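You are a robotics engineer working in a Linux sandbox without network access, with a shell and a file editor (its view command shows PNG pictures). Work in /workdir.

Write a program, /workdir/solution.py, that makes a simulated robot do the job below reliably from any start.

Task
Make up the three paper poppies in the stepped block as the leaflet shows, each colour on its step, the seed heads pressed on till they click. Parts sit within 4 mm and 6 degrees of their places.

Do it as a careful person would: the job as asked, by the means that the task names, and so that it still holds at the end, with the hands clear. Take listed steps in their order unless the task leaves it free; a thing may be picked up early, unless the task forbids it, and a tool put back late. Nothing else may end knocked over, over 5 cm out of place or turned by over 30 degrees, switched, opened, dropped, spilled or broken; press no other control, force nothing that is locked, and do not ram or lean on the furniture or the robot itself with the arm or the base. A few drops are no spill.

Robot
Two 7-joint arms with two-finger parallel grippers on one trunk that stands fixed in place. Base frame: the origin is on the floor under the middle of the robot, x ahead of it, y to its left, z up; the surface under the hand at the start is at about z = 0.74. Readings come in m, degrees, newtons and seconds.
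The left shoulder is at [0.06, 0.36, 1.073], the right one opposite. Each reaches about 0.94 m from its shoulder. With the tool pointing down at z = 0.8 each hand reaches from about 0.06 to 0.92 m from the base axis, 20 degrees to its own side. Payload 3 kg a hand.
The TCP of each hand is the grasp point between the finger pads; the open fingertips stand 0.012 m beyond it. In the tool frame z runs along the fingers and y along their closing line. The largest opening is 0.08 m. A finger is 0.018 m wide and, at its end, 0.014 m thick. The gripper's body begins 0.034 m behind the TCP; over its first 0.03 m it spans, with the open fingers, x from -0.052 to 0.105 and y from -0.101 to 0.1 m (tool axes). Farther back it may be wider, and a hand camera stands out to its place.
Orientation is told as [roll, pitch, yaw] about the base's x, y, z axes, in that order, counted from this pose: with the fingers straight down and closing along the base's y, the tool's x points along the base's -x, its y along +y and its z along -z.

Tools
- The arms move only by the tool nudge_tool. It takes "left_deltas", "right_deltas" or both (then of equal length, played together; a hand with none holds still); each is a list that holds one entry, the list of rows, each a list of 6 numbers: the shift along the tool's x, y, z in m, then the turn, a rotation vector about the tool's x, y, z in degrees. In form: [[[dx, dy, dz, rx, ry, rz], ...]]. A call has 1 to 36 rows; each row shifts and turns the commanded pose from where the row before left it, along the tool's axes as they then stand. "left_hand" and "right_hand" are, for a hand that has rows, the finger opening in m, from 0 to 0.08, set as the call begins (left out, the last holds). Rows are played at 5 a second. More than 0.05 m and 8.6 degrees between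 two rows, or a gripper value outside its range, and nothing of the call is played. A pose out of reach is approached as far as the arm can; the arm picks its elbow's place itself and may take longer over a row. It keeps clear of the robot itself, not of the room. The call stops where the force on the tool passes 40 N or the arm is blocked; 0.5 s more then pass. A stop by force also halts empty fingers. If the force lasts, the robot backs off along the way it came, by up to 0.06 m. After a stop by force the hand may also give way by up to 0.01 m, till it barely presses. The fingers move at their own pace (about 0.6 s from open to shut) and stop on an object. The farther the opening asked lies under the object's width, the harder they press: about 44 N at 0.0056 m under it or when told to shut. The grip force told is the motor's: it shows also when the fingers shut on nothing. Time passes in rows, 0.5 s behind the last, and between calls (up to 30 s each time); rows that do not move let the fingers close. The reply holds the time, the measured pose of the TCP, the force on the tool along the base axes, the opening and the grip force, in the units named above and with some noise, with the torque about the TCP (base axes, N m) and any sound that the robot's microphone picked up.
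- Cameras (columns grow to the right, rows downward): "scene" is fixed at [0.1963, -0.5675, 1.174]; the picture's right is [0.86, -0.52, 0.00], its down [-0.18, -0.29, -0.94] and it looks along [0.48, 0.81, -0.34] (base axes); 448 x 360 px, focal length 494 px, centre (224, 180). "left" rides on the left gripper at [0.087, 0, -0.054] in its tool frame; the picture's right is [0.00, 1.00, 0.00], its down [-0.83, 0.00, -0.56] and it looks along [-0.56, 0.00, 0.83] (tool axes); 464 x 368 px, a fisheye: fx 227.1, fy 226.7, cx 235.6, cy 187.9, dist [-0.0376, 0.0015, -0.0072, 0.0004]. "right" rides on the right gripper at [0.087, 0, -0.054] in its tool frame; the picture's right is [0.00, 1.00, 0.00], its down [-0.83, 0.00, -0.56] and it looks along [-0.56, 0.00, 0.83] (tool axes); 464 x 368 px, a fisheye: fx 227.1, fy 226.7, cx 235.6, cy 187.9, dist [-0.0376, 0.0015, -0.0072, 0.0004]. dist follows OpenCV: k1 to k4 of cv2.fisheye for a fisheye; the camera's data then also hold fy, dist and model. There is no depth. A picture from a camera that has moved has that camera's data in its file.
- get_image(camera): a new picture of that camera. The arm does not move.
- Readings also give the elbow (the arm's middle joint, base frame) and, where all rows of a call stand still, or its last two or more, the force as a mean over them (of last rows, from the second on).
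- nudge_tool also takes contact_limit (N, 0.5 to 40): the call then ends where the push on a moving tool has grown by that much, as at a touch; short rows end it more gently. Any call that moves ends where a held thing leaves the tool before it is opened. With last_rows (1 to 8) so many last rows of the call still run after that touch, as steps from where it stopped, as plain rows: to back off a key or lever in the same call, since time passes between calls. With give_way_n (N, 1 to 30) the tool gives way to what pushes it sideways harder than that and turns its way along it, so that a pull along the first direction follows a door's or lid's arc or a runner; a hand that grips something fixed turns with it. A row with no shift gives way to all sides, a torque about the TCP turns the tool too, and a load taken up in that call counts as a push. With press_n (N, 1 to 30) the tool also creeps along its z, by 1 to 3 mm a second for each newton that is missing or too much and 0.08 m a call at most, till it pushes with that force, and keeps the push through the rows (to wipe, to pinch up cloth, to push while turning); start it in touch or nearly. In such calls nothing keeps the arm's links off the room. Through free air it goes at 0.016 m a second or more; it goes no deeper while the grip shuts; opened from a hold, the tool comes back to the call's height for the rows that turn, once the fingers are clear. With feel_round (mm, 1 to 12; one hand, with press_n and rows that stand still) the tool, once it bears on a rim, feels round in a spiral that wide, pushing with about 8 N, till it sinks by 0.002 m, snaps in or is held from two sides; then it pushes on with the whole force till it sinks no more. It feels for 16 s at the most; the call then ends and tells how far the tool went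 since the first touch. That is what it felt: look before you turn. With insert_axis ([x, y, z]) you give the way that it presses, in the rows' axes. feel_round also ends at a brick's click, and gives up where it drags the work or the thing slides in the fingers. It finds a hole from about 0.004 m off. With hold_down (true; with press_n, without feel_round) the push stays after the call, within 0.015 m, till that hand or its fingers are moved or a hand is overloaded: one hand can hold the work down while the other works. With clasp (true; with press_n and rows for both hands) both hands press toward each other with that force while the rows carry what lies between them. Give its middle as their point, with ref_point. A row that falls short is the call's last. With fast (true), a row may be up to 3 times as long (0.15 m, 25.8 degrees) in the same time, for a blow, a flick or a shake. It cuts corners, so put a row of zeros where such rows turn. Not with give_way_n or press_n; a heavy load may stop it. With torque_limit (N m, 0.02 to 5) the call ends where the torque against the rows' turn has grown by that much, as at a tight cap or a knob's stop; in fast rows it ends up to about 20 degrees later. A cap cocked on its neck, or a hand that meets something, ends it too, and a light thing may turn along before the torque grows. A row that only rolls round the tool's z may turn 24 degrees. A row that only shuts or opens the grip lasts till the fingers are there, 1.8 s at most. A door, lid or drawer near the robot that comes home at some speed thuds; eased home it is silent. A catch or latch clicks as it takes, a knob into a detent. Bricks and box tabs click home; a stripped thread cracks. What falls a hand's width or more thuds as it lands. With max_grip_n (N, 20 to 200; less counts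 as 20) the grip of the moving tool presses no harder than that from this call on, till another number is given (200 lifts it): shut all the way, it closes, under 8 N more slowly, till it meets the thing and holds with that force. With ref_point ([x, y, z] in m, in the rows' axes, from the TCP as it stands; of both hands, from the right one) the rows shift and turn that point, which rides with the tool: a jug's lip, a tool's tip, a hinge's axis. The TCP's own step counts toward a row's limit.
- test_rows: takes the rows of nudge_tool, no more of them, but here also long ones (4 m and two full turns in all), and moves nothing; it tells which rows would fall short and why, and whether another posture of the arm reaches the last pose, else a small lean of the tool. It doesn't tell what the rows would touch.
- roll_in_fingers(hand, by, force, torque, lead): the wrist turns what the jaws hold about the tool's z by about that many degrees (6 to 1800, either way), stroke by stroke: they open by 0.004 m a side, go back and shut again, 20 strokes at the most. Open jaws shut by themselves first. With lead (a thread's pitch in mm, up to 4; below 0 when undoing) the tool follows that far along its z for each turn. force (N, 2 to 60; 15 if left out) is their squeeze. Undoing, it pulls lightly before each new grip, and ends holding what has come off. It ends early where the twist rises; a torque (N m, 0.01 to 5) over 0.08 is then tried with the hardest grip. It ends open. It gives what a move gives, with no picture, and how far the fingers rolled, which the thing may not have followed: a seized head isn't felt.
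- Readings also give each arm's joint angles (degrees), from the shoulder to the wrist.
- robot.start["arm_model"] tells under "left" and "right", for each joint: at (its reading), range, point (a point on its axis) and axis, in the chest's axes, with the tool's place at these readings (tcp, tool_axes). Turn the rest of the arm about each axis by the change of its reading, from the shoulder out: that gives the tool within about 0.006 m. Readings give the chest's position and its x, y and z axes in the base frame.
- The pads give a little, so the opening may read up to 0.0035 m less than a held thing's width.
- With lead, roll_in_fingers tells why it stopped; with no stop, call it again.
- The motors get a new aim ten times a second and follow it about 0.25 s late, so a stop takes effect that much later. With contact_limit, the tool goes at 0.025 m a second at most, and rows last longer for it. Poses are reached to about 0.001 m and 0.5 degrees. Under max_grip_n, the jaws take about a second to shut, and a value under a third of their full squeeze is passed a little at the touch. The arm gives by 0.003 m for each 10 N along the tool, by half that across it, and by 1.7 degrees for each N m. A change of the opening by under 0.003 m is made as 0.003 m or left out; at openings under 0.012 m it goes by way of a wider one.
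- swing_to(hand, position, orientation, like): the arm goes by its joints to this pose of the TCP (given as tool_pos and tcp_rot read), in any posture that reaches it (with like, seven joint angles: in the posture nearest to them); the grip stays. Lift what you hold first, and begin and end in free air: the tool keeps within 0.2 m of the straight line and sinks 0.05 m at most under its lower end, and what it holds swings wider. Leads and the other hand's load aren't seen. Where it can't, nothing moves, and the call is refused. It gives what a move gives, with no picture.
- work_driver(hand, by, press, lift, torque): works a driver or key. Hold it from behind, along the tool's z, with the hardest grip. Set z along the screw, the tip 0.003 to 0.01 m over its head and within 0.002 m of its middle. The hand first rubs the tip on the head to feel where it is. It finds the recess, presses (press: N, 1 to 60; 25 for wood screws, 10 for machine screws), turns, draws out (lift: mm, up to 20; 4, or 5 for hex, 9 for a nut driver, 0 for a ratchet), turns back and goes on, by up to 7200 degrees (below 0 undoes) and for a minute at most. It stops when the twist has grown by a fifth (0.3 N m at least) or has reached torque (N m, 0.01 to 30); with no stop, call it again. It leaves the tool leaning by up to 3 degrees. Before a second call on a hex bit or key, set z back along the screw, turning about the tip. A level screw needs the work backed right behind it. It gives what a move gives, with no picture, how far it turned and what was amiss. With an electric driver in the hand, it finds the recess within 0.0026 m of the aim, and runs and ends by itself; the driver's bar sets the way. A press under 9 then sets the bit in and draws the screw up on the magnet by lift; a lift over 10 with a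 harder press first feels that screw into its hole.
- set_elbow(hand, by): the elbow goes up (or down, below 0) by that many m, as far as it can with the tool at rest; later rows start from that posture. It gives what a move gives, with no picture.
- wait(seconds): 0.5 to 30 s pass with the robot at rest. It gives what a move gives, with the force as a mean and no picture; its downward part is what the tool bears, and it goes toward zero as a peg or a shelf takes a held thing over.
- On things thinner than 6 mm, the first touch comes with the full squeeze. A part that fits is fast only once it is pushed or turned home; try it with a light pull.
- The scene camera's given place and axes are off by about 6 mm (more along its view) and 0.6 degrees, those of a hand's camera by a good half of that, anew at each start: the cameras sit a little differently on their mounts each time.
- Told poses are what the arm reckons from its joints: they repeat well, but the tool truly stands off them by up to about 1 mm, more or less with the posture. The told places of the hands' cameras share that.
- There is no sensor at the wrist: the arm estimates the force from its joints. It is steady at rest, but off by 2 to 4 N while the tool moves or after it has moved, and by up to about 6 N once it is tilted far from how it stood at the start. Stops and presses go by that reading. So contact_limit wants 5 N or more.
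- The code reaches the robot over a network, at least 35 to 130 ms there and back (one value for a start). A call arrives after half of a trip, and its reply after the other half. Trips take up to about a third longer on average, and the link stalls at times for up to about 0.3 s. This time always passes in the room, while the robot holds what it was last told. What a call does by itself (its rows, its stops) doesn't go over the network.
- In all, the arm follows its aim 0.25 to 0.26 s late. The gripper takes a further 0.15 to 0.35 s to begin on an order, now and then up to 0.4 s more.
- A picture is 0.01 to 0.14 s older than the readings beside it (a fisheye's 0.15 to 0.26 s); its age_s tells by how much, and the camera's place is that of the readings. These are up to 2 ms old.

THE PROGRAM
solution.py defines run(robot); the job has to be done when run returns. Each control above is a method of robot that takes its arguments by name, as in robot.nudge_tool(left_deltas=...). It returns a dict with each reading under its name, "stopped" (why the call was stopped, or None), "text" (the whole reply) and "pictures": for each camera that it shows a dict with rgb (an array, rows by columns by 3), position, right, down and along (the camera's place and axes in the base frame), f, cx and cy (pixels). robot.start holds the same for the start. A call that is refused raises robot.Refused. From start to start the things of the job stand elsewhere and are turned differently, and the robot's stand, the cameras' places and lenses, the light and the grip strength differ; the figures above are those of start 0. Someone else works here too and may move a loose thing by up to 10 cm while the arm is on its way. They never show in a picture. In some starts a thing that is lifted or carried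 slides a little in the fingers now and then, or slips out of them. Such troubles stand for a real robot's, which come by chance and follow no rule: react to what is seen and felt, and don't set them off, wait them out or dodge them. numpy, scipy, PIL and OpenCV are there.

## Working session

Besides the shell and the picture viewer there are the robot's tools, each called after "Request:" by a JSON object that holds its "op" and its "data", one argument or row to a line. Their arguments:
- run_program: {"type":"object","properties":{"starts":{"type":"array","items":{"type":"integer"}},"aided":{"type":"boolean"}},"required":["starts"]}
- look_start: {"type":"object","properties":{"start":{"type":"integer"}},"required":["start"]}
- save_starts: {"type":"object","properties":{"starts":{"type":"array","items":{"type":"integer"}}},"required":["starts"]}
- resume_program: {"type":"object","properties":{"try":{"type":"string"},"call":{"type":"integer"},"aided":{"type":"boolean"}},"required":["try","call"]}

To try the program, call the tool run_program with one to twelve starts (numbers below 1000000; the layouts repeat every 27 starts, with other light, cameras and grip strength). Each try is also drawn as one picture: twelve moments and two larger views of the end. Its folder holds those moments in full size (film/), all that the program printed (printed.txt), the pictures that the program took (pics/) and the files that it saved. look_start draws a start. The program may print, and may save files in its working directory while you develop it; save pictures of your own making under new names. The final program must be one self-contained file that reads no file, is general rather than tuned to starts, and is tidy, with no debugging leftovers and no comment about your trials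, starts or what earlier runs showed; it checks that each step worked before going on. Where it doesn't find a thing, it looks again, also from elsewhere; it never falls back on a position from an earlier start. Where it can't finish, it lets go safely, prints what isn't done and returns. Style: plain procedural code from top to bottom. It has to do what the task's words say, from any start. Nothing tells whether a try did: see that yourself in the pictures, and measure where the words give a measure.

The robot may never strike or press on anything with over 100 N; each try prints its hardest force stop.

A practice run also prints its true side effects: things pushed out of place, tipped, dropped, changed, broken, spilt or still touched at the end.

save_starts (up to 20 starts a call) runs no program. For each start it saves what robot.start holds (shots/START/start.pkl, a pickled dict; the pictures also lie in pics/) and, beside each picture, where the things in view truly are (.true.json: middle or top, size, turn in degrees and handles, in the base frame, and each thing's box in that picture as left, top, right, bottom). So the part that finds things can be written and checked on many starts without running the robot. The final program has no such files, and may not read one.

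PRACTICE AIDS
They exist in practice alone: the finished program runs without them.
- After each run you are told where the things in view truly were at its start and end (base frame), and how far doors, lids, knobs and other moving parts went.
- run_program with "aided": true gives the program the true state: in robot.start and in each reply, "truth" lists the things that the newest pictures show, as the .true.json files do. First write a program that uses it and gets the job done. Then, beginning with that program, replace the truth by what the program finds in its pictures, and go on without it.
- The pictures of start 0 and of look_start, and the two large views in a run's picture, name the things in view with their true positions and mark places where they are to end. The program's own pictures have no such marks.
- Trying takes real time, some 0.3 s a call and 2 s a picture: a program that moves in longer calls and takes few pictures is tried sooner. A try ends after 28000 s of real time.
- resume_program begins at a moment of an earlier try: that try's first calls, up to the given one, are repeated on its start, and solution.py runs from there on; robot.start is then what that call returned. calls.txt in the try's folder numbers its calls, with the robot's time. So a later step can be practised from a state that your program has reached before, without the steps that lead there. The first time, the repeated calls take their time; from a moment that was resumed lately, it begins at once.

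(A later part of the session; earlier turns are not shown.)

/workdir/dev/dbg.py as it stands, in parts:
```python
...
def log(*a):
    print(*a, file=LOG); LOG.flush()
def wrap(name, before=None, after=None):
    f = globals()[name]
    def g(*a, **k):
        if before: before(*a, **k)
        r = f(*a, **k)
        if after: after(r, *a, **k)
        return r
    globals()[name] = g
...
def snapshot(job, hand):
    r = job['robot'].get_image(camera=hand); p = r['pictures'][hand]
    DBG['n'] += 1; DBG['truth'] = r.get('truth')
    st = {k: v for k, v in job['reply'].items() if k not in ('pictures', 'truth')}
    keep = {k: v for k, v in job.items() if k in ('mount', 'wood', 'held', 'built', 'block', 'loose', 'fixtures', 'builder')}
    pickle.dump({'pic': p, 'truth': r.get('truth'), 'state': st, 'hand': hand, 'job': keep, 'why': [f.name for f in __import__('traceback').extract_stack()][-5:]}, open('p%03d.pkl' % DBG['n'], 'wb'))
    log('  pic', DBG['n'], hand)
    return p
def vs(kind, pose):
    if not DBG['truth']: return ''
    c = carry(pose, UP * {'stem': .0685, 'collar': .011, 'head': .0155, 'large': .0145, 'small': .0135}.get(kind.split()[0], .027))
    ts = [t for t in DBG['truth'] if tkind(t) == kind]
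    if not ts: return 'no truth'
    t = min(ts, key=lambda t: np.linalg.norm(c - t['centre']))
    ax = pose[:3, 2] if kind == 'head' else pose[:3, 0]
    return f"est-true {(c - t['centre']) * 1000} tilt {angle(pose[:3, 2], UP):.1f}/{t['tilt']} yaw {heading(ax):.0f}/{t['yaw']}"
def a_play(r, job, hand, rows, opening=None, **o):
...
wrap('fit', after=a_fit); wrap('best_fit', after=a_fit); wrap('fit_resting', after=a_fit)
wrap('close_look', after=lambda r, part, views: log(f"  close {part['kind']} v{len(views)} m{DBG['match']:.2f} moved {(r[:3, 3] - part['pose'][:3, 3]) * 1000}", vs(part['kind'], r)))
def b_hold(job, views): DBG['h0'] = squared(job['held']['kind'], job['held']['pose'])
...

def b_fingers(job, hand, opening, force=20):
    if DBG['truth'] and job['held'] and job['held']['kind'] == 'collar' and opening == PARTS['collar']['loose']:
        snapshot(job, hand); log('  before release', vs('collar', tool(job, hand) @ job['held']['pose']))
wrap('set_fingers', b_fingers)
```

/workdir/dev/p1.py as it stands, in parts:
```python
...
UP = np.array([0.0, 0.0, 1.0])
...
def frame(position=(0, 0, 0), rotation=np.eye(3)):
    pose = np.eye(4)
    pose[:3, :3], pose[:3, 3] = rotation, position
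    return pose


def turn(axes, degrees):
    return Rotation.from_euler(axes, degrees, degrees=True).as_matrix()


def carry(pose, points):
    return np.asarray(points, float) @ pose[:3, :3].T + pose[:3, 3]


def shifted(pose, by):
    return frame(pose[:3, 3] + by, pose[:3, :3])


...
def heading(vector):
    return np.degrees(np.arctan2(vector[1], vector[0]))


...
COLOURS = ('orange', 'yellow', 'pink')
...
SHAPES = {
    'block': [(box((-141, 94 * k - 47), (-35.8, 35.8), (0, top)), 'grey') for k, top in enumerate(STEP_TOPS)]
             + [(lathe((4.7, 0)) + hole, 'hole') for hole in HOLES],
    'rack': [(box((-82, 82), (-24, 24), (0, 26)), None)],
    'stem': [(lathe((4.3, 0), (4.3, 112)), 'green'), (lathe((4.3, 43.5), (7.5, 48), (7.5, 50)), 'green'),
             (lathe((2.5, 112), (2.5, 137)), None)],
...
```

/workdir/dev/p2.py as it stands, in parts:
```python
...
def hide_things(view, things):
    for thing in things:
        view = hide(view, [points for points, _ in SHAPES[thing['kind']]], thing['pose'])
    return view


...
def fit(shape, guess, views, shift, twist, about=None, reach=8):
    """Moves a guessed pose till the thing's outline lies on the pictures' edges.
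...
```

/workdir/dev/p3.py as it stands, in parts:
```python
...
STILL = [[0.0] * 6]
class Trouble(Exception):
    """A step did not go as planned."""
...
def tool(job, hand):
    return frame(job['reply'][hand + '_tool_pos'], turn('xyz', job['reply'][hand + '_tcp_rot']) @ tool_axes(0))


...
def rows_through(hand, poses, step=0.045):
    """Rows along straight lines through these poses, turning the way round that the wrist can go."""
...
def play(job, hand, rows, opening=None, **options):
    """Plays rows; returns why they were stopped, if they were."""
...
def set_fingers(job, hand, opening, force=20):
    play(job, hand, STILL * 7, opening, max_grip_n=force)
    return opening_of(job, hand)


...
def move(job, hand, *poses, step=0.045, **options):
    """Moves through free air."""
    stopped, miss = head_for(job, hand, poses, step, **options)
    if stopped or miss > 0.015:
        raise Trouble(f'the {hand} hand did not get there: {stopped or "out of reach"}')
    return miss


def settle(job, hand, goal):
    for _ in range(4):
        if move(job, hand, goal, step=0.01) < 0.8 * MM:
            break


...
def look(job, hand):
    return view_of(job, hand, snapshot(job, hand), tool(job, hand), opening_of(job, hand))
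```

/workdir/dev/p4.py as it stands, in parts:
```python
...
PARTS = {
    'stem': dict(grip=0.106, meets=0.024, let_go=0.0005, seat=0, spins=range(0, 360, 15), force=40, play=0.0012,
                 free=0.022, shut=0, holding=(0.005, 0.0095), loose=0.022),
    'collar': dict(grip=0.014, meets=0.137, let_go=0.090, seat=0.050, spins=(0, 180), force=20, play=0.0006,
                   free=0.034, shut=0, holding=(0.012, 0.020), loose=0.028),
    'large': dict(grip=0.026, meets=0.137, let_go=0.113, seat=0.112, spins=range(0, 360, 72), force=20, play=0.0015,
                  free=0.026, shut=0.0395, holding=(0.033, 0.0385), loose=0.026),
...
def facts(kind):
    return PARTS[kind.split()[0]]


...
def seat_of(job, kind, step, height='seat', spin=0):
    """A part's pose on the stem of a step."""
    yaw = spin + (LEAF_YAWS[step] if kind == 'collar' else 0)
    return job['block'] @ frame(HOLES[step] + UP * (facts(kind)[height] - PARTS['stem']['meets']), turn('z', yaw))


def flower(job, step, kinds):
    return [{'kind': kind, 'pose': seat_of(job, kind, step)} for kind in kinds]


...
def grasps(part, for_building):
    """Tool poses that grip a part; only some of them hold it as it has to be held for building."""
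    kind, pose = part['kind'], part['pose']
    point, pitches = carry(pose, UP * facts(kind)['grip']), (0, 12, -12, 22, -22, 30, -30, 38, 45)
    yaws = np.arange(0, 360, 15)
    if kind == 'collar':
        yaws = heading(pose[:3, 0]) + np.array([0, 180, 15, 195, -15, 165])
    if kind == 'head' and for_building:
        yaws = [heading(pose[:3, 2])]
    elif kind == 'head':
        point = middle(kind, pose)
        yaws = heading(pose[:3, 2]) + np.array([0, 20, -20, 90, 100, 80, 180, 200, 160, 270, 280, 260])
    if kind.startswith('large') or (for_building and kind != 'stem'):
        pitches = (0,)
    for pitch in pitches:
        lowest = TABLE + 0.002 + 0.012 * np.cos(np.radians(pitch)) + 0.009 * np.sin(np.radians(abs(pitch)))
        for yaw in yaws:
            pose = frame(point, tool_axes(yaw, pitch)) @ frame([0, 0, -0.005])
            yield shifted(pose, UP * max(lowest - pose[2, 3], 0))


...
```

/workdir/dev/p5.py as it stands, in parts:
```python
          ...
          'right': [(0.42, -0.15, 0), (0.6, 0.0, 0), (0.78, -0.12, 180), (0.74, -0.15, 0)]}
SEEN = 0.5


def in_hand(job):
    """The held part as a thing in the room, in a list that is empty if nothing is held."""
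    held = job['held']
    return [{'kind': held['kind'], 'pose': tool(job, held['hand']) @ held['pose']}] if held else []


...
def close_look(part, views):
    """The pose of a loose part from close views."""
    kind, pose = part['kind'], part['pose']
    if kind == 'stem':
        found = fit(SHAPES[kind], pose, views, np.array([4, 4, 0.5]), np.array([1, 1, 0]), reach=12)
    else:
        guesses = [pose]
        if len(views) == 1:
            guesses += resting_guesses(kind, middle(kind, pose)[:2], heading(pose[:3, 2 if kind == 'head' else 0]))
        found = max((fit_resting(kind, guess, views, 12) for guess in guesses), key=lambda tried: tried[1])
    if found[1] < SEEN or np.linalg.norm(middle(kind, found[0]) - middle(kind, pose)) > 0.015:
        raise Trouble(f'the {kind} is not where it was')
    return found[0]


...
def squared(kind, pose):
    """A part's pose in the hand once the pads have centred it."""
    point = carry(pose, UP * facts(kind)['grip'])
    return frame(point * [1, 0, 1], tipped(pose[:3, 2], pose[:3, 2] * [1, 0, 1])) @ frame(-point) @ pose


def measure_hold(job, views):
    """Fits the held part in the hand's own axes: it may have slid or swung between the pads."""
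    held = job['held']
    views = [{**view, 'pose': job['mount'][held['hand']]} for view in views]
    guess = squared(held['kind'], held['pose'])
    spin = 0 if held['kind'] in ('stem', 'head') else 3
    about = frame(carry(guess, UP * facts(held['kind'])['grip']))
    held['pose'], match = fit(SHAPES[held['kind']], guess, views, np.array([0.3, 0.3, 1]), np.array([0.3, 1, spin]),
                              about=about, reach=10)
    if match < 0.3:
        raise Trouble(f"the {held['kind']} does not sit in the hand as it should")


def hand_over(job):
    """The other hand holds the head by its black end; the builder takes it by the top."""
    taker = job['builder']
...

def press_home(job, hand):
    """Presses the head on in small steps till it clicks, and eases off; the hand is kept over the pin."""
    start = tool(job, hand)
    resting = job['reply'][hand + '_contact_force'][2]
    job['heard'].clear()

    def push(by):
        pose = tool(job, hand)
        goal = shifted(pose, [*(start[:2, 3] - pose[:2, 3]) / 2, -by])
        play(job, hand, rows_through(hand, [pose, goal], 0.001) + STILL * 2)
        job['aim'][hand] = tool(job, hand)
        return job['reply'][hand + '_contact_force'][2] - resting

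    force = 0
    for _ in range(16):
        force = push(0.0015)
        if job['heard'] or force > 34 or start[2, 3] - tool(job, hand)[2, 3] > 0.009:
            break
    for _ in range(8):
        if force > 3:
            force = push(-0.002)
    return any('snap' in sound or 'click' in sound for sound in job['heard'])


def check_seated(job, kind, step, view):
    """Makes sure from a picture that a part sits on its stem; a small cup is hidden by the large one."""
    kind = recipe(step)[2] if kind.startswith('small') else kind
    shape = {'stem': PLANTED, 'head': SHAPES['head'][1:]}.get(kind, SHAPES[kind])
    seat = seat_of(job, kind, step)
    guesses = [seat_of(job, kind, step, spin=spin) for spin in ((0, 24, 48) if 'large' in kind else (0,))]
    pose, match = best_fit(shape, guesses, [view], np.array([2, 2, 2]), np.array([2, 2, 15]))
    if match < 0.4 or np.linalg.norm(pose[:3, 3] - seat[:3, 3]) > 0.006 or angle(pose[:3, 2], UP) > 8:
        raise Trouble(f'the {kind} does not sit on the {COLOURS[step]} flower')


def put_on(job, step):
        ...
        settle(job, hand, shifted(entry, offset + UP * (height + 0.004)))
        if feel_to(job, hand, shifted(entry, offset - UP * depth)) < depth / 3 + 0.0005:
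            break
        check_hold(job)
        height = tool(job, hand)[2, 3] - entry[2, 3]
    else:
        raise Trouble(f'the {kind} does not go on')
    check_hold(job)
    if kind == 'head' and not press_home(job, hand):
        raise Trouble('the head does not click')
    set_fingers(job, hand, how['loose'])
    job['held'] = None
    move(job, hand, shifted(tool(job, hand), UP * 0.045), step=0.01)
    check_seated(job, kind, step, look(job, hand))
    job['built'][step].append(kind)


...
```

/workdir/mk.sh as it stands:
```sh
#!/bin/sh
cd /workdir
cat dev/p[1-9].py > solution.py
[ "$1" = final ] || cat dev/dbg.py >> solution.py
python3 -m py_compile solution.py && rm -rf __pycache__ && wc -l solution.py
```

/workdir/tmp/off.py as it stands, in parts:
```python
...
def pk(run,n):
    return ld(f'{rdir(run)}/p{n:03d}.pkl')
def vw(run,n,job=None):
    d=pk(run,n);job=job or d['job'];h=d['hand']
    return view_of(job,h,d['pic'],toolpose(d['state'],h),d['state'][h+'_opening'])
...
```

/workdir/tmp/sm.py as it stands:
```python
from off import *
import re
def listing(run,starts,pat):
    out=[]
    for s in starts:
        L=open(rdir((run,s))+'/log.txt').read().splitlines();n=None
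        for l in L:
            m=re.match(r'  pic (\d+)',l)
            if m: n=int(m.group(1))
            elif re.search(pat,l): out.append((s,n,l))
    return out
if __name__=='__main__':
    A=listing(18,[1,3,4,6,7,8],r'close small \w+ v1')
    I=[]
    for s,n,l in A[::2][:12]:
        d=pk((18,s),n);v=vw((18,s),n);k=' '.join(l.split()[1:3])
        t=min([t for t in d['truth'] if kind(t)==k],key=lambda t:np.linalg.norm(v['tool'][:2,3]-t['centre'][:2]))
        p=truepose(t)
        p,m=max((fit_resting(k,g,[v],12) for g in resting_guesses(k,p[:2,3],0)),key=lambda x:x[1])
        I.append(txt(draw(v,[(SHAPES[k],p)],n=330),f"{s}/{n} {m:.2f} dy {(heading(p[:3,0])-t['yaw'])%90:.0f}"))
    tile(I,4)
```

```bash
cd /workdir && python3 - <<'E'
s=open('dev/p5.py').read()
def rep(a,b):
    global s
    assert s.count(a)==1,(s.count(a),a)
    s=s.replace(a,b)
rep("SEEN = 0.5\n","FOUND, CONFIRMED = 0.5, 0.35\n")
s=s.replace("found[1] < SEEN","found[1] < CONFIRMED").replace("SEEN","FOUND")
rep('''def measure_hold(job, views):
    """Fits the held part in the hand's own axes: it may have slid or swung between the pads."""
    held = job['held']
    views = [{**view, 'pose': job['mount'][held['hand']]} for view in views]
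    guess = squared(held['kind'], held['pose'])
    spin = 0 if held['kind'] in ('stem', 'head') else 3
    about = frame(carry(guess, UP * facts(held['kind'])['grip']))
    held['pose'], match = fit(SHAPES[held['kind']], guess, views, np.array([0.3, 0.3, 1]), np.array([0.3, 1, spin]),
                              about=about, reach=10)
    if match < 0.3:
        raise Trouble(f"the {held['kind']} does not sit in the hand as it should")
''','''def measure_hold(job, views):
    """Fits the held part in the hand's own axes: it may have slid or swung between the pads."""
    held = job['held']
    kind = held['kind']
    views = [{**view, 'pose': job['mount'][held['hand']]} for view in views]
    guess, shape = squared(kind, held['pose']), SHAPES[kind]
    if kind.startswith('small'):
        squeeze = np.eye(3) - 0.1 * np.outer(guess[1, :3], guess[1, :3])
        shape = [(points @ squeeze, colour) for points, colour in shape]
    spin = 0 if kind in ('stem', 'head') else 5
    held['pose'], match = fit(shape, guess, views, np.array([0.3, 0.3, 1]), np.array([0.3, 1, spin]),
                              about=frame(carry(guess, UP * facts(kind)['grip'])), reach=10)
    if match < 0.3:
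        raise Trouble(f'the {kind} does not sit in the hand as it should')
''')
a=s.index('def press_home');b=s.index('def check_seated')
s=s[:a]+'''def press_home(job, hand, top):
    """Presses a head on with the shut fingertips, in small steps till it clicks, and eases off."""
    touch = frame(top + UP * 0.012, tool(job, hand)[:3, :3])
    set_fingers(job, hand, 0)
    settle(job, hand, shifted(touch, UP * 0.003))
    resting = job['reply'][hand + '_contact_force'][2]
    job['heard'].clear()

    def push(by):
        pose = tool(job, hand)
        goal = shifted(pose, [*(top[:2] - pose[:2, 3]) / 2, -by])
        play(job, hand, rows_through(hand, [pose, goal], 0.0015) + STILL * 2)
        job['aim'][hand] = tool(job, hand)
        return job['reply'][hand + '_contact_force'][2] - resting

    for _ in range(20):
        force = push(0.002)
        if job['heard'] or force > 34 or tool(job, hand)[2, 3] < touch[2, 3] - 0.008:
            break
    for _ in range(8):
        if force > 2:
            force = push(-0.004)
    move(job, hand, shifted(touch, UP * 0.035), step=0.01, opening=0.03)
    return any('snap' in sound or 'click' in sound for sound in job['heard'])


def turn_leaves(job, step):
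    """Turns a collar that is on its stem the way the leaflet shows: a touch may have spun it in the fingers."""
    hand = job['held']['hand']
    measure_hold(job, [hide_things(look(job, hand), flower(job, step, ['stem']))])
    collar = in_hand(job)[0]['pose']
    miss = (heading(seat_of(job, 'collar', step)[:3, 0]) - heading(collar[:3, 0]) + 90) % 180 - 90
    if abs(miss) > 1.5:
        move(job, hand, frame(collar[:3, 3], turn('z', miss)) @ frame(-collar[:3, 3]) @ job['aim'][hand])


'''+s[b:]
rep('''    if kind == 'head' and not press_home(job, hand):
        raise Trouble('the head does not click')
    set_fingers(job, hand, how['loose'])
    job['held'] = None
    move(job, hand, shifted(tool(job, hand), UP * 0.045), step=0.01)
    check_seated(job, kind, step, look(job, hand))
    job['built'][step].append(kind)
''','''    if kind == 'collar':
        turn_leaves(job, step)
    set_fingers(job, hand, how['loose'])
    job['held'] = None
    move(job, hand, shifted(tool(job, hand), UP * 0.045), step=0.01)
    check_seated(job, kind, step, look(job, hand))
    job['built'][step].append(kind)
    if kind == 'head':
        top = carry(entry @ held['pose'], UP * 0.0305) + UP * (how['seat'] + 0.0015 - how['meets'])
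        if not press_home(job, hand, top):
            print(f'The head of the {COLOURS[step]} flower did not click.')
''')
open('dev/p5.py','w').write(s)
s=open('dev/p4.py').read()
rep("spins=range(0, 360, 72)","spins=range(36, 360, 72)")
open('dev/p4.py','w').write(s)
s=open('dev/dbg.py').read()
rep('''    if DBG['truth'] and job['held'] and job['held']['kind'] == 'collar' and opening == PARTS['collar']['loose']:
        snapshot(job, hand); log('  before release', vs('collar', tool(job, hand) @ job['held']['pose']))
wrap('set_fingers', b_fingers)''','''    pass''')
rep("def b_fingers(job, hand, opening, force=20):\n    pass","")
rep('''wrap('close_look', after=lambda r, part, views: log(f"  close {part['kind']} v{len(views)} m{DBG['match']:.2f}''','''def a_rest(r, *a, **k): DBG['best'] = max(DBG.get('best', 0), r[1])
wrap('fit_resting', after=a_rest)
wrap('close_look', lambda *a: DBG.update(best=0), after=lambda r, part, views: log(f"  close {part['kind']} v{len(views)} m{max(DBG['match'], DBG['best']):.2f}''')
s+='''wrap('press_home', after=lambda r, job, *a: log('  pressed', r, job['heard']))
'''
open('dev/dbg.py','w').write(s)
E
./mk.sh; cat > tmp/res.py <<'E'
"""summary of a run: python3 res.py RUN"""
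import sys,glob,re,os,pickle
import numpy as np
run=int(sys.argv[1])
for d in sorted(glob.glob(f'/workdir/runs/{run:03d}_start*'),key=lambda d:int(d.split('start')[1])):
    L=open(d+'/log.txt').read().splitlines() if os.path.exists(d+'/log.txt') else []
    print('==',os.path.basename(d),'|',' / '.join(open(d+'/printed.txt').read().splitlines())[:600], '| moves',sum(l.startswith('DOWN') for l in L), 'retries',sum(1 for l in L if l.startswith('  feel short') and float(re.findall(r'-?[\d.]+',l)[2])>3))
    n=0
    for l in L:
        m=re.match(r'  pic (\d+)',l)
        if m:n=int(m.group(1))
        if 'thud' in l or 'crack' in l or ('left the' in l) or 'slip' in l: print('   p%d'%n,l.strip()[:230])
        if l.startswith('TROUBLE'): print('   p%d'%n,l[:120])
        if l.startswith('  hold'):
            m=re.search(r'm([\d.]+) at \[(.*?)\] change \[(.*?)\] ([\d.]+)deg',l)
            if np.linalg.norm(np.fromstring(m.group(3),sep=' '))>2.3 or float(m.group(4))>2.5 or float(m.group(1))<.42: print('   p%d'%n,l[:150])
E
cd tmp; python3 - <<'E'
from sm import *
import off
A=listing(18,[1,3,4,6,7,8],r'hold small')
f=fit
def g(*a,**k):
    r=f(*a,**k);g.m=r[1];return r
off.fit=g
for s,n,l in A:
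    d=pk((18,s),n);V=[vw((18,s),m) for m in (n-1,n)];job=d['job'];h=job['held'];k=h['kind']
    job['reply']=d['state'];step=COLOURS.index(k.split()[1])
    V=[hide_things(v,flower(job,step,job['built'][step])) for v in V]
    measure_hold(job,V)
    t=[t for t in d['truth'] if kind(t)==k][0]
    print(s,n,l.split()[3],'%.2f'%g.m,(carry(V[1]['tool']@h['pose'],UP*.0135)-t['centre'])*1000, l.split('est-true')[1][:20])
E
```

```text
1182 solution.py
1 69 m0.55 0.79 [ 0.55 -0.12 -0.43]  [ 0.1 -0.3 -0.8] ti
1 74 m0.52 0.90 [0.38 0.43 0.53]  [0.3 0.3 0.5] tilt 
1 79 m0.64 0.89 [-0.97 -0.    0.29]  [-0.8  0.   0. ] ti
3 87 m0.43 0.83 [-0.28 -0.46  0.52]  [-0.6 -0.3  0.1] ti
3 92 m0.57 0.87 [-0.73  0.17  0.98]  [-0.6  0.1  0.9] ti
3 97 m0.52 0.89 [-0.16 -0.24  0.37]  [-0.4 -0.3 -0.2] ti
4 88 m0.44 0.70 [ 0.2  -1.26 -1.19]  [ 0.3 -1.  -1.2] ti
4 93 m0.49 0.66 [-0.46  0.19 -0.03]  [-0.4  0.4 -0. ] ti
4 98 m0.51 0.72 [-0.19  0.1  -0.08]  [-0.1  0.3 -0. ] ti
6 106 m0.52 0.67 [-0.45  0.73 -0.02]  [-0.3  0.7  0. ] ti
6 111 m0.40 0.79 [-0.2   0.88  0.17]  [-0.1  1.1  0.1] ti
6 116 m0.47 0.86 [-1.06  1.4   0.29]  [-1.   1.5 -0.1] ti
7 83 m0.42 0.71 [0.45 0.34 1.03]  [0.5 0.4 0.9] tilt 
7 88 m0.49 0.87 [0.51 1.51 1.33]  [0.8 1.6 1.2] tilt 
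7 93 m0.59 0.84 [-0.08  1.04  0.91]  [0.  1.1 0.2] tilt 
8 78 m0.41 0.58 [-0.6   0.41  0.09]  [-0.3  0.8 -0.2] ti
8 83 m0.38 0.66 [0.05 0.25 0.15]  [-0.1  0.5 -0. ] ti
8 88 m0.46 0.69 [-0.2   0.2  -0.49]  [-0.5  0.1 -0.7] ti
```

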